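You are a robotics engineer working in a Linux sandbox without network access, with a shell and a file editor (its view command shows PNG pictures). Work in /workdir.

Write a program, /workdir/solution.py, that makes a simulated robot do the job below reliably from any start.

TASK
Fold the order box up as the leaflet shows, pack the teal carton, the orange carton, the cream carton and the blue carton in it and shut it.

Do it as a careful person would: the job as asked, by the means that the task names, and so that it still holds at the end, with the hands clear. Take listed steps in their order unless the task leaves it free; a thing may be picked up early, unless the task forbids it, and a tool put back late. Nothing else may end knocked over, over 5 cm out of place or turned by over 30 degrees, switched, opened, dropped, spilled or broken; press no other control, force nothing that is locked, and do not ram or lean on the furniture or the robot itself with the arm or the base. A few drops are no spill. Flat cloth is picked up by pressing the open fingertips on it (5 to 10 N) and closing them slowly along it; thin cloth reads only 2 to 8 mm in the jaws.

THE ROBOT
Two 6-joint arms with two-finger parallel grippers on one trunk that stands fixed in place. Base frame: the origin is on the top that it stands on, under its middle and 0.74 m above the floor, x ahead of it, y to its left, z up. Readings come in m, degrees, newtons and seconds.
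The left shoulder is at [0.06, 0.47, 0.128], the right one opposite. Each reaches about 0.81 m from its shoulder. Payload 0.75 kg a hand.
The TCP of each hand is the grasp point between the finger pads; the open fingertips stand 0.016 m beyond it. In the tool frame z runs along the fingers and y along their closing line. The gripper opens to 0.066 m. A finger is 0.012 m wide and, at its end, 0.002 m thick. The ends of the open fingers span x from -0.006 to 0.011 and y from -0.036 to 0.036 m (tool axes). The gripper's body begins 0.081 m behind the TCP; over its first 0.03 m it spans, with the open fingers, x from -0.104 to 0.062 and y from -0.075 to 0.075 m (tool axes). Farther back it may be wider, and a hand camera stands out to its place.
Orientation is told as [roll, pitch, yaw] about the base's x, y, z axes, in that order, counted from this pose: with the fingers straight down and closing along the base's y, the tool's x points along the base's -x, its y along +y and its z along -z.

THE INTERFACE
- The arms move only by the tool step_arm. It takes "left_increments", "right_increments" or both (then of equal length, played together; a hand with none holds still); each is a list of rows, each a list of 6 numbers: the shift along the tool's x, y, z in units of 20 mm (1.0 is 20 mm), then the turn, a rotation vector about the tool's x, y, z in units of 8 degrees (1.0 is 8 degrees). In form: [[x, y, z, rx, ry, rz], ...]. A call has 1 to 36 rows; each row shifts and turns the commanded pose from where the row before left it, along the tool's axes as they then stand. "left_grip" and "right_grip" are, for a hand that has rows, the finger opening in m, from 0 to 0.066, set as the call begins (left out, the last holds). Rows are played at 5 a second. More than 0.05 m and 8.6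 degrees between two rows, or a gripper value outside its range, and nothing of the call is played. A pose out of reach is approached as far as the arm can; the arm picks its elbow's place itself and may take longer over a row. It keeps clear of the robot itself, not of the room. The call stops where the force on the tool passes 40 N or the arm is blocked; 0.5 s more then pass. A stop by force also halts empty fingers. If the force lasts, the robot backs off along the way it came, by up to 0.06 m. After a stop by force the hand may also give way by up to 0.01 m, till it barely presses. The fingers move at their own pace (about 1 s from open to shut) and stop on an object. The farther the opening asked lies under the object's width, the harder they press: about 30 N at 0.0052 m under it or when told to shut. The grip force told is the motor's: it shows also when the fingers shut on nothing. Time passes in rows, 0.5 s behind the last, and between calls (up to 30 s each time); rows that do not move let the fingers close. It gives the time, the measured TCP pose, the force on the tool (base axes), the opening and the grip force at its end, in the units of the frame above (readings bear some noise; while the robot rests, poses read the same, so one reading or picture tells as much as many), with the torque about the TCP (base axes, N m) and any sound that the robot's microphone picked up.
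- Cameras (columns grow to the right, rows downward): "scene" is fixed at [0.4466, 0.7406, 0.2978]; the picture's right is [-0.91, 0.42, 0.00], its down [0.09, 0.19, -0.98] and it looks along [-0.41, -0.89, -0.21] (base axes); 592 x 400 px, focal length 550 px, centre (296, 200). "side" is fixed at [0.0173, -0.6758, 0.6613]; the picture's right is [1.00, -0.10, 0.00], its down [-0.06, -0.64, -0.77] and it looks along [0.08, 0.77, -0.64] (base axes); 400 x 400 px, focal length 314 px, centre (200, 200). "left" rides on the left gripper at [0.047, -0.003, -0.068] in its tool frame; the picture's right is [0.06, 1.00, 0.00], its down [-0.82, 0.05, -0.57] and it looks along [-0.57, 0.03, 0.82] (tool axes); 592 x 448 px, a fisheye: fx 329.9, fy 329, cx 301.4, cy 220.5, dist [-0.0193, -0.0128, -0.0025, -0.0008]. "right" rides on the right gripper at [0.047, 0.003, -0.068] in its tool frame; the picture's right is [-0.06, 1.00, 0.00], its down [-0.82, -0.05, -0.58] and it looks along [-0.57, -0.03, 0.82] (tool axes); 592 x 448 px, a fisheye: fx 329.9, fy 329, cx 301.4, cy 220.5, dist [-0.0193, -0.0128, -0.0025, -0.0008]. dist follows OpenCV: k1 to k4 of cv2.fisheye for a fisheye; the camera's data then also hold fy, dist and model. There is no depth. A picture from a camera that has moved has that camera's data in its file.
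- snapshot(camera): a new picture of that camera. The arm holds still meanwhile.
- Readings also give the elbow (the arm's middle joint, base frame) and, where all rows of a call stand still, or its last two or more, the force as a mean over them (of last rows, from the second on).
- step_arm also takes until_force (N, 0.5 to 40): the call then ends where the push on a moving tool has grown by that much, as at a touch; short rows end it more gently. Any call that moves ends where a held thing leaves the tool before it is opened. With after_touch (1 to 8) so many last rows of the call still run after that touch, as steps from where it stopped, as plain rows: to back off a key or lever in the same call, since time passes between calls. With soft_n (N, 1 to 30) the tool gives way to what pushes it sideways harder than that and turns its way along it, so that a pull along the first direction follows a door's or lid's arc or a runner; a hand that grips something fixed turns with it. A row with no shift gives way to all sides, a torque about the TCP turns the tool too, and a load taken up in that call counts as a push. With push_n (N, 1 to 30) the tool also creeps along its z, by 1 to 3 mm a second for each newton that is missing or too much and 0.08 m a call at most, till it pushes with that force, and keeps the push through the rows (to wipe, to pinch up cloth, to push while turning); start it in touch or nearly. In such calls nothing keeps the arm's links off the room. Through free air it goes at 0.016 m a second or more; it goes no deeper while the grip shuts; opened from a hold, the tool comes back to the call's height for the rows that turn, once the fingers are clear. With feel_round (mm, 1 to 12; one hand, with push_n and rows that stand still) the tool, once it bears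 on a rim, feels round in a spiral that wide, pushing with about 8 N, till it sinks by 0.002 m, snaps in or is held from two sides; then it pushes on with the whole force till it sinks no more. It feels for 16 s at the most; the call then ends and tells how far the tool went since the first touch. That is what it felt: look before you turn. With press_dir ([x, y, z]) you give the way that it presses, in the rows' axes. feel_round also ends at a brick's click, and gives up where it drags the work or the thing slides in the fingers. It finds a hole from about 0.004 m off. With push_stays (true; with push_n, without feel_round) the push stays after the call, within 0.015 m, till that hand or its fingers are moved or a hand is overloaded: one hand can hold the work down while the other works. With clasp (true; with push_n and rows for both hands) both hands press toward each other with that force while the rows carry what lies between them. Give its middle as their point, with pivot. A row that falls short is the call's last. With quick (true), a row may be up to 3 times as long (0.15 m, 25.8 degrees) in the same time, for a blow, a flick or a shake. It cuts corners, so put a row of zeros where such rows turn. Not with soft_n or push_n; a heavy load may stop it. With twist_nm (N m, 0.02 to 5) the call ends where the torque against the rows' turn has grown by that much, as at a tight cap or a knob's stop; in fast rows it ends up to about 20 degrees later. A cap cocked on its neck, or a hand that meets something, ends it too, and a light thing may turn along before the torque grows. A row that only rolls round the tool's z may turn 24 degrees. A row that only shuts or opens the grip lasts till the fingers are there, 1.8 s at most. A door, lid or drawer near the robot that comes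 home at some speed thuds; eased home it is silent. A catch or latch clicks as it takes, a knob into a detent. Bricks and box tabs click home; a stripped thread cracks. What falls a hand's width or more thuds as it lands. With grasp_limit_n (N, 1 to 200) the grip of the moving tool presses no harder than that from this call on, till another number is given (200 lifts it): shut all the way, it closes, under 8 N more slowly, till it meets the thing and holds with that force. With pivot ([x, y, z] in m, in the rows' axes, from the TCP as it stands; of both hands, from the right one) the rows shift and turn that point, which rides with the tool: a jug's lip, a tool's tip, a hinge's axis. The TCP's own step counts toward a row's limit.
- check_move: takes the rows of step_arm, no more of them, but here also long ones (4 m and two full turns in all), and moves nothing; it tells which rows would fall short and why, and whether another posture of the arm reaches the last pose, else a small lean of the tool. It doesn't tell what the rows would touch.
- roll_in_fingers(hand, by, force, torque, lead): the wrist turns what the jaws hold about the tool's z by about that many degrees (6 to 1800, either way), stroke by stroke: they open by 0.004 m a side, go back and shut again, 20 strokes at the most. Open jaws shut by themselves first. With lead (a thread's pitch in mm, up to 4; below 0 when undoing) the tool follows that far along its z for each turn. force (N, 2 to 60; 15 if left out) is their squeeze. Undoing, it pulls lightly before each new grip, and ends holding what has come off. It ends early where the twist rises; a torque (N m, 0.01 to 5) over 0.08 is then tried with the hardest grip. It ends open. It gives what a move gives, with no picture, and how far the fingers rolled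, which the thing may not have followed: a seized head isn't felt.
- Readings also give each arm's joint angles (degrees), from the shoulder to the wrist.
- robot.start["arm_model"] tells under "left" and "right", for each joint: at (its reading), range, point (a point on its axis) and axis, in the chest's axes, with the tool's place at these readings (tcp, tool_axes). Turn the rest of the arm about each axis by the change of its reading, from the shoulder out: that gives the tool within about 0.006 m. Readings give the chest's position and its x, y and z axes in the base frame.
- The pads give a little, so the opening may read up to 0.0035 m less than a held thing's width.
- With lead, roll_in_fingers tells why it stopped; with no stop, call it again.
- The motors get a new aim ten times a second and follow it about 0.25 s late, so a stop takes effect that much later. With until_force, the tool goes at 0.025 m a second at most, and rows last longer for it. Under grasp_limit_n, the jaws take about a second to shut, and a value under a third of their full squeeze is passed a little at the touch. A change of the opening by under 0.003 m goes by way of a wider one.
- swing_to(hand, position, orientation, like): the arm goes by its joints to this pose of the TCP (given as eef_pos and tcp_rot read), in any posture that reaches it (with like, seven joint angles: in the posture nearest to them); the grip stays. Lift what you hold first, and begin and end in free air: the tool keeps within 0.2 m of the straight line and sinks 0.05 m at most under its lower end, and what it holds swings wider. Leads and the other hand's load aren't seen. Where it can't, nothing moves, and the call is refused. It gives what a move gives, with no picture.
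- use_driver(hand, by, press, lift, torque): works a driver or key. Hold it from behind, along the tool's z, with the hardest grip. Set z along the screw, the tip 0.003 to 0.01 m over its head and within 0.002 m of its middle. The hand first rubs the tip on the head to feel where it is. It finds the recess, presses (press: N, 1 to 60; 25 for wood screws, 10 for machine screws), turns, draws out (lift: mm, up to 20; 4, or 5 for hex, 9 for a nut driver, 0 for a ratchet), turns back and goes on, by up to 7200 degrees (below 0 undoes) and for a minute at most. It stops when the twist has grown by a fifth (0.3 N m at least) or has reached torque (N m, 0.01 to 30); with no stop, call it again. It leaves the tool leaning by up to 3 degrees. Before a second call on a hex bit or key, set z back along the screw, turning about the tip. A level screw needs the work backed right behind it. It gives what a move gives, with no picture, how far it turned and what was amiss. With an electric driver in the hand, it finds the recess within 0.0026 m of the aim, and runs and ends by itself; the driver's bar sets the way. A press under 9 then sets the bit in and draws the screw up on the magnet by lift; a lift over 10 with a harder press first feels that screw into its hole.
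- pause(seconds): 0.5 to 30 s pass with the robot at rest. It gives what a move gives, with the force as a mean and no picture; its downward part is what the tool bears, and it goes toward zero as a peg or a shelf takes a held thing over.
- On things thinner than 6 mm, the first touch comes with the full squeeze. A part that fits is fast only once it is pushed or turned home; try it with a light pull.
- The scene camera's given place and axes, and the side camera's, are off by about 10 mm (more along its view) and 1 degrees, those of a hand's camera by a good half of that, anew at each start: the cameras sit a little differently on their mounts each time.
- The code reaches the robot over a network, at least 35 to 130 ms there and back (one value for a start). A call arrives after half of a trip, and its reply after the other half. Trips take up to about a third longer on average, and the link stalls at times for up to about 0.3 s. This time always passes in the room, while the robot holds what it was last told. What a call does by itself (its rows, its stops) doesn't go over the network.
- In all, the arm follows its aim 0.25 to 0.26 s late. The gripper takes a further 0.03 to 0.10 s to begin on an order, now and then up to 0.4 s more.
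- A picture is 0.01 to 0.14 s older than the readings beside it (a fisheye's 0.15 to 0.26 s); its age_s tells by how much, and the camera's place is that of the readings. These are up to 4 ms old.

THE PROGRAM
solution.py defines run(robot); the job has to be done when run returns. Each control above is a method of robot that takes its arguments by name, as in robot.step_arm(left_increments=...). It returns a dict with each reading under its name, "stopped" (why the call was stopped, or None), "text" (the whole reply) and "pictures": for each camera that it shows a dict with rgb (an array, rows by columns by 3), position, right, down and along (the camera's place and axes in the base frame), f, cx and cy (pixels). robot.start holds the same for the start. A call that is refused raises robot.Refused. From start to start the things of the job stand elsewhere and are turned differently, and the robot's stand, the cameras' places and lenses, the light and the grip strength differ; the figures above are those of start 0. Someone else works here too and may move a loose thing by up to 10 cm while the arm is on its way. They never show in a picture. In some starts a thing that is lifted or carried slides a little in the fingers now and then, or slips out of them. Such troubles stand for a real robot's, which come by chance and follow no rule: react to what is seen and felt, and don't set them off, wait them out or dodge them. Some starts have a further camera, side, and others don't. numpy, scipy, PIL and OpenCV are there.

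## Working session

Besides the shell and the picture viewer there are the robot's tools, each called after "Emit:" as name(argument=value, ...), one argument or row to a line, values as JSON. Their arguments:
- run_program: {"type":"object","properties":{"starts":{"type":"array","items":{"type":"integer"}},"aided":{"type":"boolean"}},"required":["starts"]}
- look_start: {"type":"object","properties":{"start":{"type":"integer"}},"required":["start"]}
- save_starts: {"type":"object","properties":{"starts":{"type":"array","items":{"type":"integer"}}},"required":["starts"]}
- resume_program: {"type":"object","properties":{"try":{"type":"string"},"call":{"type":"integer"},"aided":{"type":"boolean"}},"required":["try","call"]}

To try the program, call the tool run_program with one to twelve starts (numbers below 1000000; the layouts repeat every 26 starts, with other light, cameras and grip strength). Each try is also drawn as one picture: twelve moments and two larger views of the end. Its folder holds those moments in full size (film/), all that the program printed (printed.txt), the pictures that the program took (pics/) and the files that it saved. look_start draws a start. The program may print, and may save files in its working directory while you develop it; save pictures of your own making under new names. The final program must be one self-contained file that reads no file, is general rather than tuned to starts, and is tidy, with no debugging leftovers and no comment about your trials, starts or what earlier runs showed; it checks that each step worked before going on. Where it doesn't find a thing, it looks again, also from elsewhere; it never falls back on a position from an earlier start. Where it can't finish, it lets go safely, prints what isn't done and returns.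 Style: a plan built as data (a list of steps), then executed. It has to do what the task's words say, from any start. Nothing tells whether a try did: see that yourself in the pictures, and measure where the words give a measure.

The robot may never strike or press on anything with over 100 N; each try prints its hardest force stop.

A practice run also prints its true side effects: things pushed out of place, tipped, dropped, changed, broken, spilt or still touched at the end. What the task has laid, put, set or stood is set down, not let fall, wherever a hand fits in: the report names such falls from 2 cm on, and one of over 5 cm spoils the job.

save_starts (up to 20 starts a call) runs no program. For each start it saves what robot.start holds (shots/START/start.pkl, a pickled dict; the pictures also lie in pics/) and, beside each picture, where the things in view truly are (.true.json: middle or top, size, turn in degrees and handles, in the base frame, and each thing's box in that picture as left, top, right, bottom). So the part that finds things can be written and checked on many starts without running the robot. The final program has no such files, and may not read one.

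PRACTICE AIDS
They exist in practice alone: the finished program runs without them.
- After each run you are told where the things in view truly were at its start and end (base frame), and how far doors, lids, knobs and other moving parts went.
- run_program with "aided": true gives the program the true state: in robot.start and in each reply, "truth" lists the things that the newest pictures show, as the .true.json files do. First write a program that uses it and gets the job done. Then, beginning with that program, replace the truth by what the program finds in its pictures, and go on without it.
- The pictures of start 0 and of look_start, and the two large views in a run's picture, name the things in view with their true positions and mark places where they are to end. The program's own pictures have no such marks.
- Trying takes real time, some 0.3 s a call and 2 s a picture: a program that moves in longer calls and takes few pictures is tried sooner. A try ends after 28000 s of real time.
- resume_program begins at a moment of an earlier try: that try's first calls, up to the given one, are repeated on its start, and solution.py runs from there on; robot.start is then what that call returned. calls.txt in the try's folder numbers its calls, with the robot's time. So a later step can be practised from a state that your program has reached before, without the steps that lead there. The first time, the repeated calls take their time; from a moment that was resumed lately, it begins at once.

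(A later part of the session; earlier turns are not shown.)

Emit:
run_program(
  starts=[0,2,7,13],
  aided=true,
)

```text
start 0: the program ran to its end; ended at 827 s after 463 calls; force stops 0; side effects: none; picture: runs/058_start0/film.png
truly, at the start (base frame, m): order box middle [0.152, -0.13, 0.002], turned 92.0 degrees; teal carton middle [0.178, 0.16, 0.014], turned 96.0 degrees; order box inside top [0.15, -0.13, 0.003], turned 92.0 degrees; orange carton middle [0.174, 0.24, 0.013], turned 90.0 degrees; cream carton middle [0.085, 0.155, 0.013], turned 90.0 degrees; blue carton middle [0.081, 0.235, 0.014], turned 96.0 degrees; order box right front ear middle [0.245, -0.005, 0.002], turned to -0.0 degrees (shut 90.0, open 0.0); order box inner wall middle [0.302, -0.124, 0.002], turned to -0.0 degrees (shut 90.0, open 0.0); order box wall top middle [0.275, -0.125, 0.002], turned to -0.0 degrees (shut 90.0, open 0.0); order box front wall middle [0.248, -0.126, 0.002], turned to -0.0 degrees (shut 90.0, open 0.0); order box right side middle [0.147, -0.009, 0.002], turned to 0.0 degrees (shut 90.0, open 0.0); order box left front ear middle [0.254, -0.246, 0.002], turned to -0.0 degrees (shut 90.0, open 0.0); picking tray middle [0.128, 0.198, 0.006], turned 93.0 degrees; order box right back ear middle [0.052, -0.013, 0.002], turned to 0.0 degrees (shut 90.0, open 0.0); order box left side middle [0.157, -0.25, 0.002], turned to 0.0 degrees (shut 90.0, open 0.0); order box back wall middle [0.056, -0.134, 0.002], turned to -0.0 degrees (shut 90.0, open 0.0)
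truly, at the end (base frame, m): order box middle [0.211, -0.083, 0.002], turned 79.0 degrees; teal carton middle [0.178, 0.16, 0.014], turned 96.0 degrees; order box inside top [0.209, -0.083, 0.003], turned 79.0 degrees; orange carton middle [0.174, 0.24, 0.013], turned 90.0 degrees; cream carton middle [0.085, 0.155, 0.013], turned 90.0 degrees; blue carton middle [0.081, 0.235, 0.014], turned 96.0 degrees; order box left side middle [0.192, -0.178, 0.026], turned to 89.7 degrees (shut 90.0, open 0.0); order box left front ear middle [0.266, -0.163, 0.026], turned to 87.1 degrees (shut 90.0, open 0.0); picking tray middle [0.128, 0.198, 0.006], turned 93.0 degrees; order box inner wall middle [0.294, -0.1, 0.06], turned to 74.4 degrees (shut 90.0, open 0.0); order box wall top middle [0.311, -0.104, 0.043], turned to 16.8 degrees (shut 90.0, open 0.0); order box left back ear middle [0.128, -0.138, 0.026], turned to 84.6 degrees (shut 90.0, open 0.0); order box front wall middle [0.296, -0.1, 0.021], turned to 52.1 degrees (shut 90.0, open 0.0); order box right front ear middle [0.292, -0.031, 0.025], turned to 88.6 degrees (shut 90.0, open 0.0); order box left lid wing middle [0.004, -0.154, 0.002], turned to 0.3 degrees (shut 90.0, open 0.0); order box back wall middle [0.117, -0.064, 0.002], turned to 0.2 degrees (shut 90.0, open 0.0)
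truly, parts that move: order box right front ear turns from 90 (shut) to 0 (open) degrees: -0 at the start, -53.2 to 157.2 on the way, 88.6 at the end; order box inner wall turns from 90 (shut) to 0 (open) degrees: -0 at the start, -0 to 131.9 on the way, 74.4 at the end; order box wall top turns from 90 (shut) to 0 (open) degrees: -0 at the start, -0 to 45.8 on the way, 16.8 at the end; order box front wall turns from 90 (shut) to 0 (open) degrees: -0 at the start, -0.1 to 90.6 on the way, 52.1 at the end; order box right side turns from 90 (shut) to 0 (open) degrees: 0 at the start, 0 to 153.1 on the way, 90.6 at the end; order box left front ear turns from 90 (shut) to 0 (open) degrees: -0 at the start, -51.2 to 154.5 on the way, 87.1 at the end; order box right back ear turns from 90 (shut) to 0 (open) degrees: 0 at the start, -53.2 to 151.9 on the way, 85.2 at the end; order box left side turns from 90 (shut) to 0 (open) degrees: 0 at the start, 0 to 152.4 on the way, 89.7 at the end
q5 58 || l c5 [35  3  3] z[-0.  -0.5 -0.9] x[-1.  0. -0.] q5 59 || l c2 [ 78 -66  54] z[-0.3  0.  -1. ] x[ 0.  1. -0.] q5 62
   see422 glance sh2.09 am54 e(-4.6,-0.2,-0.1)
   see428 glance sh1.76 am30 e(-0.5,0.7,-0.1)
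429 under r at[-30 -78  53] e[-0.4 -0.8 -1.2] F[ 9 -9 -3] w65.9 g0.1 box [0.216, -0.082, 0.002] 80.0 t0 rfe=89 iw=74 wt=22 fw=52 rs=91 lfe=87 rbe=85 ls=89 lbe=85
430 up r at[-29 -55  71] e[ 1.1 -0.  -1.4] F[-1 -3  2] w66.0 g0.4 box [0.216, -0.082, 0.002] 80.0 t0 rfe=90 iw=74 wt=22 fw=90 rs=91 lfe=90 rbe=85 ls=89 lbe=85
431 roll (0.045, 56, 0.057) r at[-30 -56  69] e[-0.1  3.1  0.5] F[-3  0  2] w57.2 g0.6 box [0.215, -0.083, 0.002] 80.0 t0 rfe=90 iw=74 wt=22 fw=90 rs=91 lfe=90 rbe=85 ls=89 lbe=85
432 roll (0.044, 56, 0.047) r at[-30 -59  65] e[0.2 2.9 1.8] F[-7  4  3] w47.2 g0.5 box [0.215, -0.083, 0.002] 80.0 t0 rfe=90 iw=74 wt=22 fw=90 rs=91 lfe=90 rbe=85 ls=89 lbe=85
433 roll (0.04, 42, 0.045) r at[-30 -56  55] e[ 0.1  2.6 -0.3] F[  9 -11  -2] w45.5 g1.0 box [0.215, -0.083, 0.002] 80.0 t0 rfe=90 iw=74 wt=22 fw=90 rs=91 lfe=90 rbe=85 ls=89 lbe=85
434 roll (0.035, 28, 0.043) r at[-30 -55  46] e[-0.3  0.9  0.6] F[ 8 -8  0] w43.4 g1.0 box [0.215, -0.083, 0.002] 80.0 t0 rfe=90 iw=74 wt=22 fw=87 rs=91 lfe=89 rbe=85 ls=89 lbe=85
435 roll (0.031, 17, 0.037) r at[-30 -58  37] e[ 0.4 -0.4  0.4] F[ 5 -6 -3] w34.8 g2.8 box [0.215, -0.083, 0.002] 80.0 t0 rfe=89 iw=95 wt=27 fw=86 rs=91 lfe=89 rbe=85 ls=89 lbe=85
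436 roll (0.028, 9, 0.029) r at[-29 -60  31] e[1.  0.3 1.2] F[ 8 -6  0] w29.0 g1.6 box [0.215, -0.083, 0.002] 80.0 t0 rfe=89 iw=107 wt=31 fw=85 rs=90 lfe=89 rbe=85 ls=89 lbe=85
437 roll (0.023, 3, 0.021) r at[-29 -65  26] e[ 1.  -0.1  2.7] F[ 1 -1  5] w15.0 g4.1 box [0.215, -0.083, 0.002] 80.0 t0 rfe=90 iw=128 wt=36 fw=90 rs=90 lfe=90 rbe=85 ls=89 lbe=85
438 roll (0.017, 0, 0.013) r at[-28 -66  16] e[ 1.7  3.  -0.6] F[2 0 8] w13.8 g3.9 box [0.215, -0.083, 0.001] 80.0 t0 rfe=90 iw=125 wt=46 fw=90 rs=90 lfe=90 rbe=85 ls=90 lbe=85
roll the inner wall into its slots: the inner wall has not come along
   look 0 [70.33  2.03 74.16] True False
   look 1 [190.24   2.13 175.71] True False
   see453 look sh2.13 am176 e(-0.8,-0.2,-0.7) inner:70/74 top:20/17
## 453 t=807 cpu=158 roll the inner wall into its slots box [0.211, -0.083, 0.002] 79.0 t0 rfe=89? iw=74 wt=17 fw=52 rs=91 lfe=87 rbe=85 ls=90 lbe=85
STATE 453
GAVE UP it does not work
## 463 t=827 cpu=158 END box [0.211, -0.083, 0.002] 79.0 t0 rfe=89 iw=74 wt=17 fw=52 rs=91? lfe=87 rbe=85? ls=90 lbe=85

start 2: the program ran to its end; ended at 888 s after 507 calls; force stops 0; side effects: none; picture: runs/058_start2/film.png
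truly, at the start (base frame, m): order box middle [0.154, 0.023, 0.002], turned -84.0 degrees; teal carton middle [0.082, -0.196, 0.014], turned -92.0 degrees; order box inside top [0.156, 0.023, 0.003], turned -84.0 degrees; orange carton middle [0.075, -0.276, 0.013], turned -98.0 degrees; cream carton middle [0.175, -0.204, 0.013], turned -98.0 degrees; blue carton middle [0.168, -0.284, 0.014], turned -92.0 degrees; order box left lid wing middle [0.33, 0.153, 0.002], turned to 0.0 degrees (shut 90.0, open 0.0); picking tray middle [0.126, -0.24, 0.006], turned -95.0 degrees; order box left back ear middle [0.236, 0.153, 0.002], turned to 0.0 degrees (shut 90.0, open 0.0); order box right lid wing middle [0.355, -0.066, 0.002], turned to 0.0 degrees (shut 90.0, open 0.0); order box right back ear middle [0.262, -0.087, 0.002], turned to 0.0 degrees (shut 90.0, open 0.0)
truly, at the end (base frame, m): order box middle [0.339, -0.081, 0.002], turned 10.0 degrees; teal carton middle [0.306, -0.111, 0.013], turned -79.0 degrees; order box inside top [0.338, -0.079, 0.003], turned 10.0 degrees; orange carton middle [0.379, -0.095, 0.012], turned -80.0 degrees; cream carton middle [0.37, -0.036, 0.012], turned 100.0 degrees; blue carton middle [0.298, -0.05, 0.013], turned 99.0 degrees; picking tray middle [0.126, -0.24, 0.006], turned -95.0 degrees; order box left front ear middle [0.284, -0.159, 0.026], turned to 89.6 degrees (shut 90.0, open 0.0); order box wall top middle [0.35, -0.148, 0.05], turned to 81.1 degrees (shut 90.0, open 0.0); order box front wall middle [0.351, -0.152, 0.026], turned to 89.5 degrees (shut 90.0, open 0.0); order box inner wall middle [0.35, -0.145, 0.027], turned to 97.9 degrees (shut 90.0, open 0.0); order box lid flap middle [0.349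, -0.14, 0.028], turned to 86.4 degrees (shut 90.0, open 0.0); order box right front ear middle [0.417, -0.137, 0.026], turned to 89.6 degrees (shut 90.0, open 0.0); order box left side middle [0.243, -0.097, 0.026], turned to 89.4 degrees (shut 90.0, open 0.0); order box left lid wing middle [0.25, -0.091, 0.031], turned to 97.1 degrees (shut 90.0, open 0.0); order box lid middle [0.338, -0.074, 0.049], turned to 93.3 degrees (shut 90.0, open 0.0)
truly, parts that move: order box left lid wing turns from 90 (shut) to 0 (open) degrees: 0 at the start, 0 to 166.4 on the way, 97.1 at the end; order box left back ear turns from 90 (shut) to 0 (open) degrees: 0 at the start, -61.5 to 152 on the way, 89.4 at the end; order box right lid wing turns from 90 (shut) to 0 (open) degrees: 0 at the start, 0 to 149.5 on the way, 88.2 at the end; order box right back ear turns from 90 (shut) to 0 (open) degrees: 0 at the start, -52.4 to 156.1 on the way, 89.4 at the end; order box left side turns from 90 (shut) to 0 (open) degrees: 0 at the start, 0 to 155.5 on the way, 89.4 at the end; order box right side turns from 90 (shut) to 0 (open) degrees: 0 at the start, 0 to 152.9 on the way, 89.3 at the end; order box left front ear turns from 90 (shut) to 0 (open) degrees: -0 at the start, -61.6 to 160.1 on the way, 89.6 at the end; order box right front ear turns from 90 (shut) to 0 (open) degrees: -0 at the start, -52.4 to 153.1 on the way, 89.6 at the end
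-5 12  2] w0.0 g15.9 | r at[  1 -67  54] e[ 0.8 -3.2 -2.4] F[ 1 -5  0] w0.0 g16.0 box [0.339, -0.084, 0.002] 10.0 t0 llw=98 lbe=86? rlw=88 rbe=88? ls=89? rs=89? lfe=90 rfe=90 bw=90 l=62 lf=100 fw=90 wt=81 iw=98
486 tuck l at[  0 -11  72] e[ 0.1  4.6 -9.1] F[-5 17  4] w0.0 g16.0 | r at[ -1 -65  54] e[-0.9 -1.  -3.1] F[ 1 -5  0] w0.0 g15.4 box [0.34, -0.085, 0.002] 10.0 t0 llw=98 lbe=86? rlw=88 rbe=88? ls=89? rs=89? lfe=90 rfe=90 bw=88 l=78 lf=103 fw=90 wt=81 iw=98
487 push -6.4 l at[  0 -10  65] e[  0.2   5.5 -14.6] F[0 3 4] w0.0 g16.1 | r at[ -2 -64  54] e[-1.6 -0.  -3. ] F[ 0 -3  1] w0.0 g16.0 box [0.339, -0.081, 0.002] 10.0 t0 llw=98 lbe=86? rlw=88 rbe=88? ls=89? rs=89? lfe=90 rfe=90 bw=86 l=84 lf=92 fw=90 wt=81 iw=98
488 out l at[ -1 -13  65] e[-0.8  4.4 -8.5] F[-6 14  2] w0.0 g16.1 | r at[   1 -103   61] e[ 1.1  0.9 -0.2] F[ 9  5 -2] w0.0 g15.2 box [0.339, -0.081, 0.002] 10.0 t0 llw=98 lbe=86? rlw=88 rbe=88? ls=89? rs=89? lfe=90 rfe=90 bw=87 l=85 lf=92 fw=90 wt=81 iw=98
489 push l at[  0 -16  58] e[ 0.3  2.8 -5.6] F[ 2 -1  6] w0.0 g16.0 | r at[   1 -103   61] e[1.1 0.9 0.2] F[ 8  6 -2] w0.0 g16.1 box [0.339, -0.081, 0.002] 10.0 t0 llw=98 lbe=86? rlw=88 rbe=88? ls=89? rs=89? lfe=90 rfe=90 bw=87 l=89 lf=90 fw=90 wt=81 iw=98
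490 push 1.5 l at[  0 -16  54] e[-0.1  2.6 -6.9] F[ 1 -1  6] w0.0 g15.6 | r at[   1 -103   61] e[1.  0.8 0.2] F[ 8  5 -2] w0.0 g15.3 box [0.339, -0.081, 0.002] 10.0 t0 llw=97 lbe=86? rlw=88 rbe=88? ls=89? rs=89? lfe=90 rfe=90 bw=87 l=91 lf=88 fw=90 wt=81 iw=98
491 push 0.5 l at[  0 -16  53] e[-0.1  2.5 -6.4] F[ 1 -1  4] w0.0 g15.9 | r at[   1 -103   61] e[1.  0.8 0.2] F[ 8  5 -2] w0.0 g16.0 box [0.339, -0.081, 0.002] 10.0 t0 llw=97 lbe=86? rlw=88 rbe=88? ls=89? rs=89? lfe=90 rfe=90 bw=87 l=92 lf=88 fw=90 wt=81 iw=98
492 push -0.9 l at[  0 -16  51] e[-0.3  2.6 -6.3] F[ 1 -2  5] w0.0 g15.6 | r at[   1 -103   61] e[ 0.7  0.6 -0. ] F[ 8  6 -2] w0.0 g15.7 box [0.339, -0.081, 0.002] 10.0 t0 llw=97 lbe=86? rlw=88 rbe=88? ls=89? rs=89? lfe=90 rfe=90 bw=87 l=92 lf=87 fw=90 wt=81 iw=98
   look 0 [124.98   2.54  83.48] True True
   see497 look sh2.54 am83 e(-0.5,2.1,-0.6) back:91/87 lid:88/93 flap:73/86 top:90/81 inner:90/98
## 497 t=869 cpu=195 shut the lid box [0.339, -0.081, 0.002] 10.0 t0 llw=97? lbe=89 rlw=88? rbe=89 ls=89? rs=89? lfe=90 rfe=90 bw=87 l=93 lf=86 fw=90 wt=81 iw=98
STATE 497
## 507 t=888 cpu=195 END box [0.339, -0.081, 0.002] 10.0 t0 llw=97 lbe=89? rlw=88? rbe=89? ls=89 rs=89? lfe=90 rfe=90 bw=87? l=93 lf=86 fw=90 wt=81 iw=98

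start 7: the program ran to its end; ended at 854 s after 498 calls; force stops 0; side effects: none; picture: runs/058_start7/film.png
truly, at the start (base frame, m): order box middle [0.135, 0.042, 0.002], turned -90.0 degrees; teal carton middle [0.071, -0.202, 0.014], turned -93.0 degrees; order box inside top [0.136, 0.042, 0.003], turned -90.0 degrees; orange carton middle [0.062, -0.281, 0.013], turned -99.0 degrees; cream carton middle [0.163, -0.212, 0.013], turned -99.0 degrees; blue carton middle [0.154, -0.292, 0.014], turned -93.0 degrees; picking tray middle [0.114, -0.247, 0.006], turned -96.0 degrees; order box leaflet middle [0.588, 0.142, 0.133], turned -80.0 degrees; order box left lid wing middle [0.325, 0.151, 0.002], turned to 0.0 degrees (shut 90.0, open 0.0); order box left back ear middle [0.231, 0.162, 0.002], turned to 0.0 degrees (shut 90.0, open 0.0); order box right lid wing middle [0.323, -0.07, 0.002], turned to 0.0 degrees (shut 90.0, open 0.0)
truly, at the end (base frame, m): order box middle [0.362, -0.08, 0.002], turned 59.0 degrees; teal carton middle [0.364, -0.125, 0.013], turned -31.0 degrees; order box inside top [0.361, -0.079, 0.003], turned 59.0 degrees; orange carton middle [0.401, -0.059, 0.012], turned -30.0 degrees; cream carton middle [0.348, -0.027, 0.012], turned 149.0 degrees; blue carton middle [0.311, -0.092, 0.013], turned 148.0 degrees; order box left side middle [0.313, -0.162, 0.026], turned to 90.3 degrees (shut 90.0, open 0.0); order box left lid wing middle [0.311, -0.156, 0.029], turned to 90.3 degrees (shut 90.0, open 0.0); picking tray middle [0.114, -0.247, 0.006], turned -96.0 degrees; order box left front ear middle [0.386, -0.172, 0.025], turned to 89.6 degrees (shut 90.0, open 0.0); order box left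 back ear middle [0.268, -0.104, 0.025], turned to 89.4 degrees (shut 90.0, open 0.0); order box wall top middle [0.421, -0.115, 0.05], turned to 78.5 degrees (shut 90.0, open 0.0); order box inner wall middle [0.418, -0.113, 0.027], turned to 100.5 degrees (shut 90.0, open 0.0); order box front wall middle [0.424, -0.117, 0.026], turned to 89.5 degrees (shut 90.0, open 0.0); order box lid flap middle [0.414, -0.111, 0.026], turned to 85.5 degrees (shut 90.0, open 0.0); order box lid middle [0.356, -0.076, 0.047], turned to 94.2 degrees (shut 90.0, open 0.0)
truly, parts that move: order box left lid wing turns from 90 (shut) to 0 (open) degrees: 0 at the start, 0 to 153.9 on the way, 90.3 at the end; order box left back ear turns from 90 (shut) to 0 (open) degrees: 0 at the start, -60.9 to 158.2 on the way, 89.4 at the end; order box right lid wing turns from 90 (shut) to 0 (open) degrees: 0 at the start, 0 to 159.2 on the way, 93.4 at the end; order box left side turns from 90 (shut) to 0 (open) degrees: 0 at the start, 0 to 155.3 on the way, 90.3 at the end; order box left front ear turns from 90 (shut) to 0 (open) degrees: -0 at the start, -60.9 to 159.5 on the way, 89.6 at the end; order box right back ear turns from 90 (shut) to 0 (open) degrees: 0 at the start, -51 to 156.9 on the way, 89.4 at the end; order box right side turns from 90 (shut) to 0 (open) degrees: 0 at the start, 0 to 152.4 on the way, 89.5 at the end; order box back wall turns from 90 (shut) to 0 (open) degrees: -0 at the start, -1 to 90.5 on the way, 87.5 at the end
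0.0 g21.6 | r at[ -2 -65  52] e[-1.8 -3.6 -2.4] F[ 1 -5  2] w0.0 g22.2 box [0.362, -0.079, 0.002] 59.0 t0 llw=91 lbe=89? rlw=94 ls=90? lfe=90 rbe=88? rs=89? bw=90 l=72 rfe=90 lf=101 fw=90 wt=78 iw=100
470 push 5.9 l at[ -3 -10  78] e[-3.5  4.6  2.6] F[ 1  6 17] w0.0 g21.7 | r at[ -2 -65  52] e[-2.2 -3.7 -2.6] F[ 1 -6  2] w0.0 g21.1 box [0.362, -0.08, 0.002] 59.0 t0 llw=91 lbe=89? rlw=94 ls=90? lfe=90 rbe=88? rs=89? bw=90 l=72 rfe=90 lf=101 fw=90 wt=78 iw=100
471 push -7.1 l at[ -4 -11  65] e[-4.   4.3 -6.4] F[-3  2  8] w0.0 g21.7 | r at[ -2 -64  52] e[-1.9 -3.2 -2.5] F[ 3 -4 -2] w0.0 g21.9 box [0.362, -0.08, 0.002] 59.0 t0 llw=91 lbe=89? rlw=94 ls=90? lfe=90 rbe=88? rs=89? bw=87 l=85 rfe=90 lf=93 fw=90 wt=78 iw=100
472 out l at[  1 -13  63] e[  0.6   3.6 -13.2] F[ 1  3 -6] w0.0 g21.4 | r at[   0 -101   59] e[ 0.2 -0.3  0.5] F[-10   6   0] w0.0 g22.1 box [0.362, -0.08, 0.002] 59.0 t0 llw=90 lbe=89? rlw=94 ls=90? lfe=90 rbe=88? rs=89? bw=87 l=88 rfe=90 lf=90 fw=90 wt=78 iw=100
473 push l at[  0 -16  57] e[ -0.    2.6 -10.7] F[2 4 5] w0.0 g21.5 | r at[   0 -101   59] e[ 0.5 -0.5  0.4] F[-8  5  1] w0.0 g22.4 box [0.362, -0.08, 0.002] 59.0 t0 llw=90? lbe=89? rlw=94 ls=90? lfe=90 rbe=88? rs=89 bw=87 l=92 rfe=90 lf=88 fw=90 wt=78 iw=100
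474 push 1.4 l at[  0 -16  56] e[ 0.1  2.7 -9.3] F[1 2 5] w0.0 g21.7 | r at[   1 -101   59] e[ 0.5 -0.5  0.4] F[-7  5  1] w0.0 g22.5 box [0.362, -0.08, 0.002] 59.0 t0 llw=90? lbe=89? rlw=94 ls=90? lfe=90 rbe=88? rs=89 bw=87 l=92 rfe=90 lf=87 fw=90 wt=78 iw=100
475 push 0.3 l at[  0 -16  55] e[ 0.3  2.7 -8.9] F[2 3 3] w0.0 g21.3 | r at[   1 -101   59] e[ 0.6 -0.6  0.4] F[-6  4  1] w0.0 g22.0 box [0.362, -0.08, 0.002] 59.0 t0 llw=90? lbe=89? rlw=93 ls=90? lfe=90 rbe=88? rs=89 bw=87 l=93 rfe=90 lf=87 fw=90 wt=78 iw=100
476 push -0.7 l at[  0 -16  54] e[ 0.1  2.6 -8.4] F[-2  0  5] w0.0 g21.6 | r at[   1 -102   59] e[ 0.6 -0.9  0.4] F[-7  4  1] w0.0 g22.2 box [0.362, -0.08, 0.002] 59.0 t0 llw=90? lbe=89? rlw=93 ls=90? lfe=90 rbe=88? rs=89 bw=88 l=94 rfe=90 lf=86 fw=90 wt=78 iw=100
   look 0 [54.72  1.82 72.48] True True
   look 1 [ 98.7    1.97 107.34] True True
   see488 look sh1.97 am107 e(3.8,1.2,0.4) top:90/78
## 488 t=836 cpu=210 shut the lid box [0.362, -0.08, 0.002] 59.0 t0 llw=90 lbe=89 rlw=93 ls=90 lfe=90 rbe=89 rs=90? bw=88 l=94 rfe=90? lf=86? fw=90? wt=78 iw=100?
STATE 488
## 498 t=854 cpu=210 END box [0.362, -0.08, 0.002] 59.0 t0 llw=90 lbe=89 rlw=93? ls=90 lfe=90 rbe=89? rs=90? bw=88? l=94 rfe=90? lf=86 fw=90 wt=78 iw=100

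start 13: the program ran to its end; ended at 882 s after 513 calls; force stops 0; side effects: none; picture: runs/058_start13/film.png
truly, at the start (base frame, m): order box middle [0.158, -0.134, 0.002], turned 99.0 degrees; teal carton middle [0.189, 0.144, 0.014], turned 82.0 degrees; order box inside top [0.156, -0.134, 0.003], turned 99.0 degrees; orange carton middle [0.205, 0.222, 0.013], turned 76.0 degrees; cream carton middle [0.098, 0.162, 0.013], turned 76.0 degrees; blue carton middle [0.114, 0.241, 0.014], turned 82.0 degrees; order box right front ear middle [0.234, 0.001, 0.002], turned to -0.0 degrees (shut 90.0, open 0.0); order box inner wall middle [0.306, -0.109, 0.002], turned to -0.0 degrees (shut 90.0, open 0.0); order box wall top middle [0.28, -0.113, 0.002], turned to -0.0 degrees (shut 90.0, open 0.0); order box front wall middle [0.253, -0.118, 0.002], turned to -0.0 degrees (shut 90.0, open 0.0); order box right side middle [0.138, -0.015, 0.002], turned to 0.0 degrees (shut 90.0, open 0.0); order box left front ear middle [0.274, -0.237, 0.002], turned to -0.0 degrees (shut 90.0, open 0.0); picking tray middle [0.15, 0.193, 0.006], turned 79.0 degrees; order box right back ear middle [0.044, -0.03, 0.002], turned to 0.0 degrees (shut 90.0, open 0.0); order box back wall middle [0.064, -0.149, 0.002], turned to -0.0 degrees (shut 90.0, open 0.0); order box left side middle [0.178, -0.253, 0.002], turned to 0.0 degrees (shut 90.0, open 0.0)
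truly, at the end (base frame, m): order box middle [0.207, -0.082, 0.002], turned -163.0 degrees; teal carton middle [0.235, -0.046, 0.013], turned 108.0 degrees; order box inside top [0.208, -0.083, 0.003], turned -163.0 degrees; orange carton middle [0.165, -0.07, 0.012], turned 108.0 degrees; cream carton middle [0.184, -0.132, 0.012], turned 107.0 degrees; blue carton middle [0.254, -0.107, 0.013], turned 108.0 degrees; order box back wall middle [0.229, -0.151, 0.026], turned to 87.5 degrees (shut 90.0, open 0.0); order box right back ear middle [0.161, -0.168, 0.026], turned to 89.4 degrees (shut 90.0, open 0.0); picking tray middle [0.15, 0.193, 0.006], turned 79.0 degrees; order box left back ear middle [0.294, -0.126, 0.026], turned to 89.4 degrees (shut 90.0, open 0.0); order box lid middle [0.209, -0.088, 0.048], turned to 94.1 degrees (shut 90.0, open 0.0); order box right lid wing middle [0.122, -0.113, 0.029], turned to 93.6 degrees (shut 90.0, open 0.0); order box right side middle [0.115, -0.11, 0.026], turned to 90.0 degrees (shut 90.0, open 0.0); order box left lid wing middle [0.296, -0.059, 0.029], turned to 90.1 degrees (shut 90.0, open 0.0); order box left side middle [0.3, -0.053, 0.026], turned to 89.5 degrees (shut 90.0, open 0.0); order box wall top middle [0.187, -0.016, 0.05], turned to 75.3 degrees (shut 90.0, open 0.0)
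truly, parts that move: order box right front ear turns from 90 (shut) to 0 (open) degrees: -0 at the start, -65.8 to 154.5 on the way, 89.6 at the end; order box inner wall turns from 90 (shut) to 0 (open) degrees: -0 at the start, -0 to 130.5 on the way, 103.6 at the end; order box wall top turns from 90 (shut) to 0 (open) degrees: -0 at the start, -0 to 82.6 on the way, 75.3 at the end; order box front wall turns from 90 (shut) to 0 (open) degrees: -0 at the start, -0.1 to 90.7 on the way, 89.6 at the end; order box right side turns from 90 (shut) to 0 (open) degrees: 0 at the start, 0 to 156.8 on the way, 90 at the end; order box left front ear turns from 90 (shut) to 0 (open) degrees: -0 at the start, -53.2 to 154.5 on the way, 89.6 at the end; order box right back ear turns from 90 (shut) to 0 (open) degrees: 0 at the start, -65.7 to 151.4 on the way, 89.4 at the end; order box back wall turns from 90 (shut) to 0 (open) degrees: -0 at the start, -1.4 to 90.5 on the way, 87.5 at the end
] F[-1 -9  0] w0.0 g25.5 | r at[-5 -7 78] e[-4.7  8.1 -2.6] F[ 4 11 11] w0.0 g23.4 box [0.209, -0.082, 0.002] -163.0 t0 rfe=90 iw=104 wt=75 fw=90 rs=90? lfe=90 rbe=86? bw=88 ls=90? lbe=87? llw=90 l=75 lf=99 rlw=94
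492 push 0.5 l at[ -5 -61  53] e[-5.1 -0.  -3.6] F[ 1 -9 -1] w0.0 g25.5 | r at[-5 -7 73] e[-4.9  7.7 -3.5] F[-2  4  8] w0.0 g23.0 box [0.209, -0.082, 0.002] -163.0 t0 rfe=90 iw=104 wt=75 fw=90 rs=90? lfe=90 rbe=86? bw=87 ls=90? lbe=87? llw=90 l=80 lf=96 rlw=94
493 push -1.2 l at[ -5 -61  53] e[-5.1  0.5 -3.1] F[ 0 -8  0] w0.0 g26.4 | r at[-5 -7 71] e[-5.   7.5 -3.7] F[-3  2  7] w0.0 g23.1 box [0.209, -0.082, 0.002] -163.0 t0 rfe=90 iw=104 wt=75 fw=90 rs=90? lfe=90 rbe=86? bw=87 ls=90? lbe=87? llw=90 l=82 lf=95 rlw=94
494 out l at[   0 -101   60] e[ 0.4  0.4 -0.4] F[ 0 11 -2] w0.0 g26.1 | r at[ -2 -12  69] e[-2.   5.3 -4.4] F[5 8 3] w0.0 g23.3 box [0.207, -0.082, 0.002] -163.0 t0 rfe=90 iw=104 wt=75 fw=90 rs=90? lfe=90 rbe=86? bw=87 ls=90? lbe=87? llw=90 l=84 lf=93 rlw=94
495 push l at[   1 -102   60] e[ 0.5 -0.3 -0.7] F[-1 10 -2] w0.0 g25.4 | r at[ -2 -15  60] e[-1.8  3.8 -4. ] F[-3  1  7] w0.0 g23.2 box [0.207, -0.082, 0.002] -163.0 t0 rfe=90 iw=104 wt=75 fw=90 rs=90? lfe=90 rbe=86? bw=89 ls=90? lbe=87? llw=90 l=88 lf=91 rlw=94
496 push 3.5 l at[   0 -102   60] e[ 0.5 -0.3 -0.6] F[ 0 10 -2] w0.0 g25.9 | r at[ -1 -14  58] e[-1.5  4.  -3.2] F[-3 -1  6] w0.0 g23.1 box [0.207, -0.082, 0.002] -163.0 t0 rfe=90 iw=104 wt=75 fw=90 rs=90? lfe=90 rbe=86? bw=88 ls=90? lbe=87? llw=90 l=90 lf=90 rlw=94
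497 push 0.2 l at[   0 -102   60] e[ 0.4 -0.4 -0.6] F[ 0  9 -2] w0.0 g25.5 | r at[ -1 -14  55] e[-1.3  4.  -3.5] F[-2  1  5] w0.0 g22.7 box [0.207, -0.082, 0.002] -163.0 t0 rfe=90 iw=104 wt=75 fw=90 rs=90? lfe=90 rbe=86? bw=88 ls=90? lbe=87? llw=90 l=92 lf=88 rlw=94
498 push -0.7 l at[   0 -102   60] e[ 0.4 -0.4 -0.6] F[-1  9 -1] w0.0 g25.4 | r at[ -1 -14  54] e[-1.3  4.1 -3. ] F[-3  0  6] w0.0 g23.1 box [0.207, -0.082, 0.002] -163.0 t0 rfe=90 iw=104 wt=75 fw=90 rs=90? lfe=90 rbe=86? bw=88 ls=90? lbe=87? llw=90 l=93 lf=87 rlw=94
   look 0 [64.28  1.94 73.11] True True
   see503 look sh1.94 am73 e(0.9,-0.3,-0.1) inner:90/104 top:90/75
## 503 t=864 cpu=144 shut the lid box [0.207, -0.082, 0.002] -163.0 t0 rfe=90 iw=104 wt=75 fw=90 rs=90? lfe=90 rbe=89 bw=88 ls=90? lbe=89 llw=90? l=94 lf=86 rlw=94?
STATE 503
## 513 t=882 cpu=144 END box [0.207, -0.082, 0.002] -163.0 t0 rfe=90? iw=104? wt=75 fw=90? rs=90 lfe=90? rbe=89 bw=88 ls=90 lbe=89 llw=90 l=94 lf=86? rlw=94
```

```bash
cd /workdir; cat dev/roll.sh; awk '/bend the front wall up box/{f=1} f' runs/058_start0/printed.txt | sed -E 's/box \[[^]]*\] //; s/ (rs|ls|lbe|rbe|rfe|lfe)=[-0-9?]+//g; s/ t0//' | cut -c1-170 | head -90; grep -n "^ROLL" -B2 -A22 dev/p6_ways.py
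```

```text
#!/bin/bash
grep -E '^[0-9]+ (fork|bent|lifted|under|up|roll|home|wiggle|landed|press|limit|open) |## .*(roll|bend)|heard' /workdir/runs/$1/printed.txt | python3 -c "
import sys,re
for l in sys.stdin:
    g=lambda k:(re.search(r' '+k+r'=(-?\d+)',l) or [0,'0'])[1]
    tag=' '.join(l.split()[:2]) if l[0]!='#' else l[:8]
    if 'heard' in l: print(l.strip());continue
    m=[x for x in re.findall(r'([lr]) at\[([^]]*)\] e\[([^]]*)\] F\[([^]]*)\] w(\S+) g(\S+)',l) if float(x[4])>.7]
    s=''
    if m: x=m[0];e=x[2].split();F=x[3].split();s=f'e{float(e[1]):.0f},{float(e[2]):.0f} F{F[1]},{F[2]} w{float(x[4]):.0f} g{float(x[5]):.0f}'
    r=re.search(r'roll \(\S+ (\d+)',l)
    print(tag+(r[1] if r else ''),s,'|',g('fw'),g('wt'),g('iw'),'| s',g('ls'),g('rs'),'e',g('lfe'),g('rfe'))
"
## 226 t=443 cpu=113 bend the front wall up 41.0 iw=51 wt=6 fw=30
STATE 226
   shift [ 221. -180.] 41 -> [ 220. -120.] 80 4
   use room 20 r c0 [-98   0  28] z[ 0.  0. -1.] x[0. 1. 0.] q5 48
   see229 glance sh2.00 am42 e(-0.5,-0.1,-0.4)
   look 0 [30.61  1.92 33.97] True True
   see236 look sh1.92 am34 e(-1.3,-0.3,-0.1)
   use room 17 r c2 [ -30 -109   46] z[ 0.   0.7 -0.7] x[ 1. -0. -0.] q5 55 || l c5 [35  3  3] z[-0.  -0.5 -0.9] x[-1.  0. -0.] q5 64 || l c2 [ 78 -66  54] z[-0.3  0.  -1
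   see241 glance sh2.15 am34 e(-3.6,-1.1,-0.3)
   see246 glance sh1.97 am41 e(-1.3,1.1,-0.4)
247 under r at[-31 -85  40] e[-0.7 -0.  -1.2] F[ 9 -9 -3] w65.9 g0.0 80.0 iw=51 wt=6 fw=30
248 up r at[-30 -55  71] e[-0.   0.5 -1.8] F[ 1 -6  2] w66.0 g0.2 80.0 iw=51 wt=6 fw=90
249 roll (0.045, 56, 0.057) r at[-30 -56  69] e[-0.3  2.6  0.5] F[-6  3  3] w57.2 g0.6 79.0 iw=51 wt=6 fw=90
250 roll (0.044, 56, 0.047) r at[-30 -60  64] e[0.5 2.3 0.4] F[-8  4  2] w47.2 g0.4 79.0 iw=51 wt=6 fw=90
251 roll (0.04, 42, 0.045) r at[-29 -55  56] e[1.  2.9 1.2] F[  7 -10  -2] w45.1 g0.7 79.0 iw=58 wt=8 fw=90
252 roll (0.035, 28, 0.043) r at[-29 -53  48] e[1.4 2.9 2.6] F[ 7 -8  0] w42.9 g0.1 79.0 iw=78 wt=13 fw=90
253 roll (0.031, 17, 0.037) r at[-28 -54  40] e[2.2 3.  3.2] F[ 7 -6  2] w37.1 g0.7 79.0 iw=96 wt=16 fw=90
254 roll (0.028, 9, 0.029) r at[-28 -60  34] e[2.3 1.1 3.9] F[ 5 -2  2] w29.5 g2.8 79.0 iw=117 wt=16 fw=87
  !! 255 ['stopped in row 2 (right hand): the held thing left the tool; the commanded pose is now the measured one']
256 roll (0.023, 3, 0.021) r at[-26 -62  30] e[4.4 2.4 7.2] F[1 1 2] w21.1 g1.3 80.0 iw=132 wt=17 fw=90
257 roll (0.017, 0, 0.013) r at[-24 -65  21] e[5.5 3.2 7.4] F[ 0  2 13] w13.7 g6.5 80.0 iw=126 wt=43 fw=90
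roll the inner wall into its slots: the inner wall has not come along
   look 0 [61.92  1.92 72.92] True False
   look 1 [181.2    2.08 175.2 ] True False
   see273 look sh2.08 am175 e(-0.3,0.3,-0.8)
## 273 t=515 cpu=122 roll the inner wall into its slots 80.0 iw=73 wt=18 fw=52
   use room 18 r c2 [ -30 -109   46] z[ 0.   0.7 -0.7] x[ 1. -0. -0.] q5 55 || l c5 [35  3  3] z[-0.  -0.5 -0.9] x[-1.  0. -0.] q5 64 || l c2 [ 78 -66  54] z[-0.3  0.  -1
   see277 glance sh2.03 am48 e(-4.2,-0.4,-0.8)
   see283 glance sh1.65 am30 e(0.0,0.1,-0.9)
284 under r at[-30 -78  54] e[-0.4 -0.7 -0.3] F[ 6 -7 -1] w65.7 g0.1 80.0 iw=73 wt=18 fw=52
285 up r at[-30 -54  70] e[ 0.1  1.1 -3. ] F[ 2 -5  2] w66.0 g1.3 80.0 iw=73 wt=18 fw=90
286 roll (0.045, 56, 0.057) r at[-31 -56  68] e[-0.9  3.5 -0.4] F[-8  5  1] w57.1 g0.7 79.0 iw=73 wt=18 fw=90
287 roll (0.044, 56, 0.047) r at[-30 -59  63] e[-0.3  2.5 -0.4] F[-7  4  2] w47.1 g0.5 79.0 iw=73 wt=18 fw=89
288 roll (0.04, 42, 0.045) r at[-30 -55  54] e[ 0.2  3.4 -1.2] F[  8 -10  -1] w45.1 g0.8 79.0 iw=73 wt=18 fw=90
289 roll (0.035, 28, 0.043) r at[-30 -54  45] e[ 0.1  2.2 -0.2] F[ 7 -8 -1] w43.6 g0.1 79.0 iw=78 wt=19 fw=88
290 roll (0.031, 17, 0.037) r at[-29 -56  37] e[0.8 1.5 0.7] F[ 7 -6  0] w35.4 g0.6 79.0 iw=95 wt=24 fw=89
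291 roll (0.028, 9, 0.029) r at[-29 -60  31] e[1.5 0.6 0.8] F[ 7 -5  2] w27.6 g1.7 79.0 iw=113 wt=27 fw=86
292 roll (0.023, 3, 0.021) r at[-29 -63  22] e[ 0.8  1.4 -1.6] F[ 6 -3  2] w16.5 g14.6 79.0 iw=131 wt=31 fw=90
  !! 293 ['stopped in row 2 (right hand): the held thing left the tool; the commanded pose is now the measured one']
294 roll (0.017, 0, 0.013) r at[-29 -65  18] e[0.6 3.  1. ] F[2 0 8] w13.7 g4.6 79.0 iw=126 wt=44 fw=90
roll the inner wall into its slots: the inner wall has not come along
   look 0 [71.91  2.08 70.24] True False
   look 1 [189.16   2.15 170.43] True False
   see310 look sh2.15 am170 e(-0.8,0.0,0.1) inner:80/74 top:14/21
## 310 t=576 cpu=130 roll the inner wall into its slots 79.0 iw=74 wt=21 fw=52
   no room at [220. -40.   0.] 130.0
   shift [ 217. -119.] 80 -> [ 180. -140.] 80 2
   use room 20 r c0 [-97   0  28] z[ 0.  0. -1.] x[0. 1. 0.] q5 50
   see313 glance sh2.06 am49 e(-1.0,-1.0,0.1) inner:80/74 top:15/21
   look 0 [34.43  1.98 35.62] True True
   see320 look sh1.98 am36 e(-1.2,-0.3,-0.1) top:14/21
   use room 15 r c2 [ -30 -109   46] z[ 0.   0.7 -0.7] x[ 1. -0. -0.] q5 52 || l c5 [35  3  3] z[-0.  -0.5 -0.9] x[-1.  0. -0.] q5 70 || l c2 [ 78 -66  54] z[-0.3  0.  -1
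   see324 glance sh2.17 am49 e(-3.8,-0.1,-0.0) top:15/21
   see330 glance sh1.79 am24 e(0.8,0.0,-0.0) top:14/21
331 under r at[-30 -79  55] e[-0.2 -2.   0.1] F[ 0 -2  4] w65.9 g0.0 80.0 iw=74 wt=21 fw=52
332 up r at[-29 -53  71] e[ 0.5  1.7 -1.4] F[-1 -2  1] w66.0 g0.3 80.0 iw=74 wt=21 fw=90
333 roll (0.045, 56, 0.057) r at[-30 -55  69] e[-0.1  3.8 -0.1] F[-8  5  1] w57.1 g0.2 80.0 iw=74 wt=21 fw=89
334 roll (0.044, 56, 0.047) r at[-29 -58  64] e[1.1 3.5 0.8] F[-5  1  2] w47.2 g0.2 80.0 iw=74 wt=21 fw=89
335 roll (0.04, 42, 0.045) r at[-29 -55  55] e[ 0.7  3.4 -0.6] F[ 6 -9 -3] w45.0 g0.9 80.0 iw=74 wt=21 fw=89
336 roll (0.035, 28, 0.043) r at[-29 -54  46] e[0.8 2.1 1.3] F[ 6 -7 -1] w42.9 g0.5 80.0 iw=74 wt=21 fw=87
337 roll (0.031, 17, 0.037) r at[-29 -55  38] e[1.  2.1 1.6] F[ 7 -5  0] w37.1 g0.4 80.0 iw=91 wt=26 fw=87
338 roll (0.028, 9, 0.029) r at[-29 -59  33] e[0.9 1.7 2.6] F[ 7 -4  1] w29.3 g0.8 80.0 iw=107 wt=29 fw=85
339 roll (0.023, 3, 0.021) r at[-29 -61  24] e[0.7 3.1 0.4] F[ 7 -3  2] w19.8 g1.3 80.0 iw=124 wt=35 fw=89
340 roll (0.017, 0, 0.013) r at[-29 -64  18] e[0.7 4.3 1.4] F[ 1  1 14] w13.3 g6.8 80.0 iw=126 wt=45 fw=91
roll the inner wall into its slots: the inner wall has not come along
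   look 0 [76.04  2.12 72.91] True False
   look 1 [185.84   2.18 162.97] True False
   see356 look sh2.18 am163 e(-0.5,-0.2,-0.6) inner:77/74 top:18/22
## 356 t=650 cpu=138 roll the inner wall into its slots 80.0 iw=74 wt=22 fw=52
   shift [ 178. -140.] 80 -> [ 220. -180.] 70 2
   use room 20 r c0 [96  0 28] z[ 0.  0. -1.] x[ 0. -1. -0.] q5 60
   see359 glance sh1.63 am44 e(-1.4,0.1,-1.2)
   look 0 [27.87  1.74 38.88] True True
   see366 look sh1.74 am39 e(-1.0,1.0,-0.1)
   use room 10 r c2 [ -30 -109   46] z[ 0.   0.7 -0.7] x[ 1. -0. -0.] q5 51 || l c5 [35  3  3] z[-0.3 -0.4 -0.9] x[ 0.9 -0.5 -0. ] q5 47 || l c5 [ 78 -66  54] z[-0.6  0. 
   see370 glance sh2.10 am76 e(-1.1,-0.6,-0.0)
   see376 glance sh1.86 am25 e(0.2,0.3,-0.2)
377 under r at[-31 -78  54] e[-1.1 -0.2 -0.3] F[ 1 -2  3] w65.9 g0.0 70.0 iw=74 wt=22 fw=52
378 up r at[-31 -54  71] e[-0.7  0.9 -2.1] F[ 1 -5  2] w66.0 g0.2 70.0 iw=74 wt=22 fw=90
379 roll (0.045, 56, 0.057) r at[-31 -56  69] e[-0.8  2.8 -0.1] F[-7  4  3] w56.9 g0.3 70.0 iw=74 wt=22 fw=90
380 roll (0.044, 56, 0.047) r at[-30 -59  63] e[ 0.   2.8 -0. ] F[-6  5  2] w47.1 g0.0 70.0 iw=74 wt=22 fw=90
381 roll (0.04, 42, 0.045) r at[-30 -55  54] e[ 0.1  3.1 -0.9] F[  6 -10  -2] w45.0 g1.1 70.0 iw=74 wt=22 fw=90
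382 roll (0.035, 28, 0.043) r at[-30 -55  45] e[-0.2  1.5  0.3] F[ 7 -7 -1] w43.3 g0.5 70.0 iw=75 wt=22 fw=87
383 roll (0.031, 17, 0.037) r at[-30 -58  37] e[ 0.2 -0.7  0.3] F[ 4 -5  1] w35.4 g2.0 70.0 iw=96 wt=27 fw=84
384 roll (0.028, 9, 0.029) r at[-30 -60  31] e[0.1 0.8 1. ] F[ 4 -4  2] w29.3 g1.5 70.0 iw=107 wt=32 fw=85
385 roll (0.023, 3, 0.021) r at[-30 -61  23] e[-0.2  3.4 -0.9] F[ 8 -4  0] w21.8 g4.1 70.0 iw=121 wt=35 fw=89
  !! 386 ['stopped in row 2 (right hand): the held thing left the tool; the commanded pose is now the measured one']
387 roll (0.017, 0, 0.013) r at[-31 -64  14] e[-1.3  4.1 -2.6] F[3 2 0] w14.0 g6.6 70.0 iw=126 wt=45 fw=90
roll the inner wall into its slots: the inner wall has not come along
   look 0 [118.66   2.07 113.19] True False
172-# While the rear finger stands behind the raised front wall, the other one rolls the inner wall over the ears.
173-# Height of the rear fingertip, the hand's lean and its opening.
174:ROLL = [(0.045, 56, 0.057), (0.044, 56, 0.047), (0.04, 42, 0.045), (0.035, 28, 0.043), (0.031, 17, 0.037), (0.028, 9, 0.029),
175-        (0.023, 3, 0.021), (0.017, 0, 0.013)]
176-
177-
178-def lifting_front(u, spin, angle, radius, behind, newtons=0):
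179-    lean = np.interp(angle, [45, 90], [45, ROLL[0][1]])
180-    return (crease_frame("front") @ rear_finger(*on_arc(angle, radius, behind), lean, spin, OPEN, arc_force(angle, 0, newtons))).shifted([u, 0, 0])
181-
182-
183-def rolling(u, spin, height, lean, width):
184-    push = min(lean / 8, 5), -np.interp(lean, [0, 3, 9], [6, 4, 0])
185-    return (crease_frame("front") @ rear_finger(-0.0035, height, lean, spin, width, push)).shifted([u, 0, 0])
186-
187-
188-def roll_task(angles):
189-    """Fingers push the front wall up and roll the inner wall over the ears; the other hand then presses on its top."""
190-    reaches = []
191-    for u, spin in itertools.product((0, 0.03, -0.03), (90, -90)):
192-        poses = [lifting_front(u, spin, *stage) for stage in ((25, 0.064, 0.006), (25, 0.04, 0.006), (90, 0.044, 0.002))]
193-        reaches.append(Reach(with_hover(poses + [rolling(u, spin, *ROLL[i]) for i in (4, -1)]), 0.055, abs(u) / 20, u=u, spin=spin))
194-    states = [roll_state(*state) for state in ((25, 70), (25, 70), (25, 70), (90, 70), (90, 120), (90, 175))]
195-    tops = [Reach(with_hover([Pose([side * u, -0.066, 0.0545], hand_rot(90 + 90 * side + skew, lean, spin))], 0.03), 0.0,
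196-                  (lean + abs(skew) / 2) / 8000)
```

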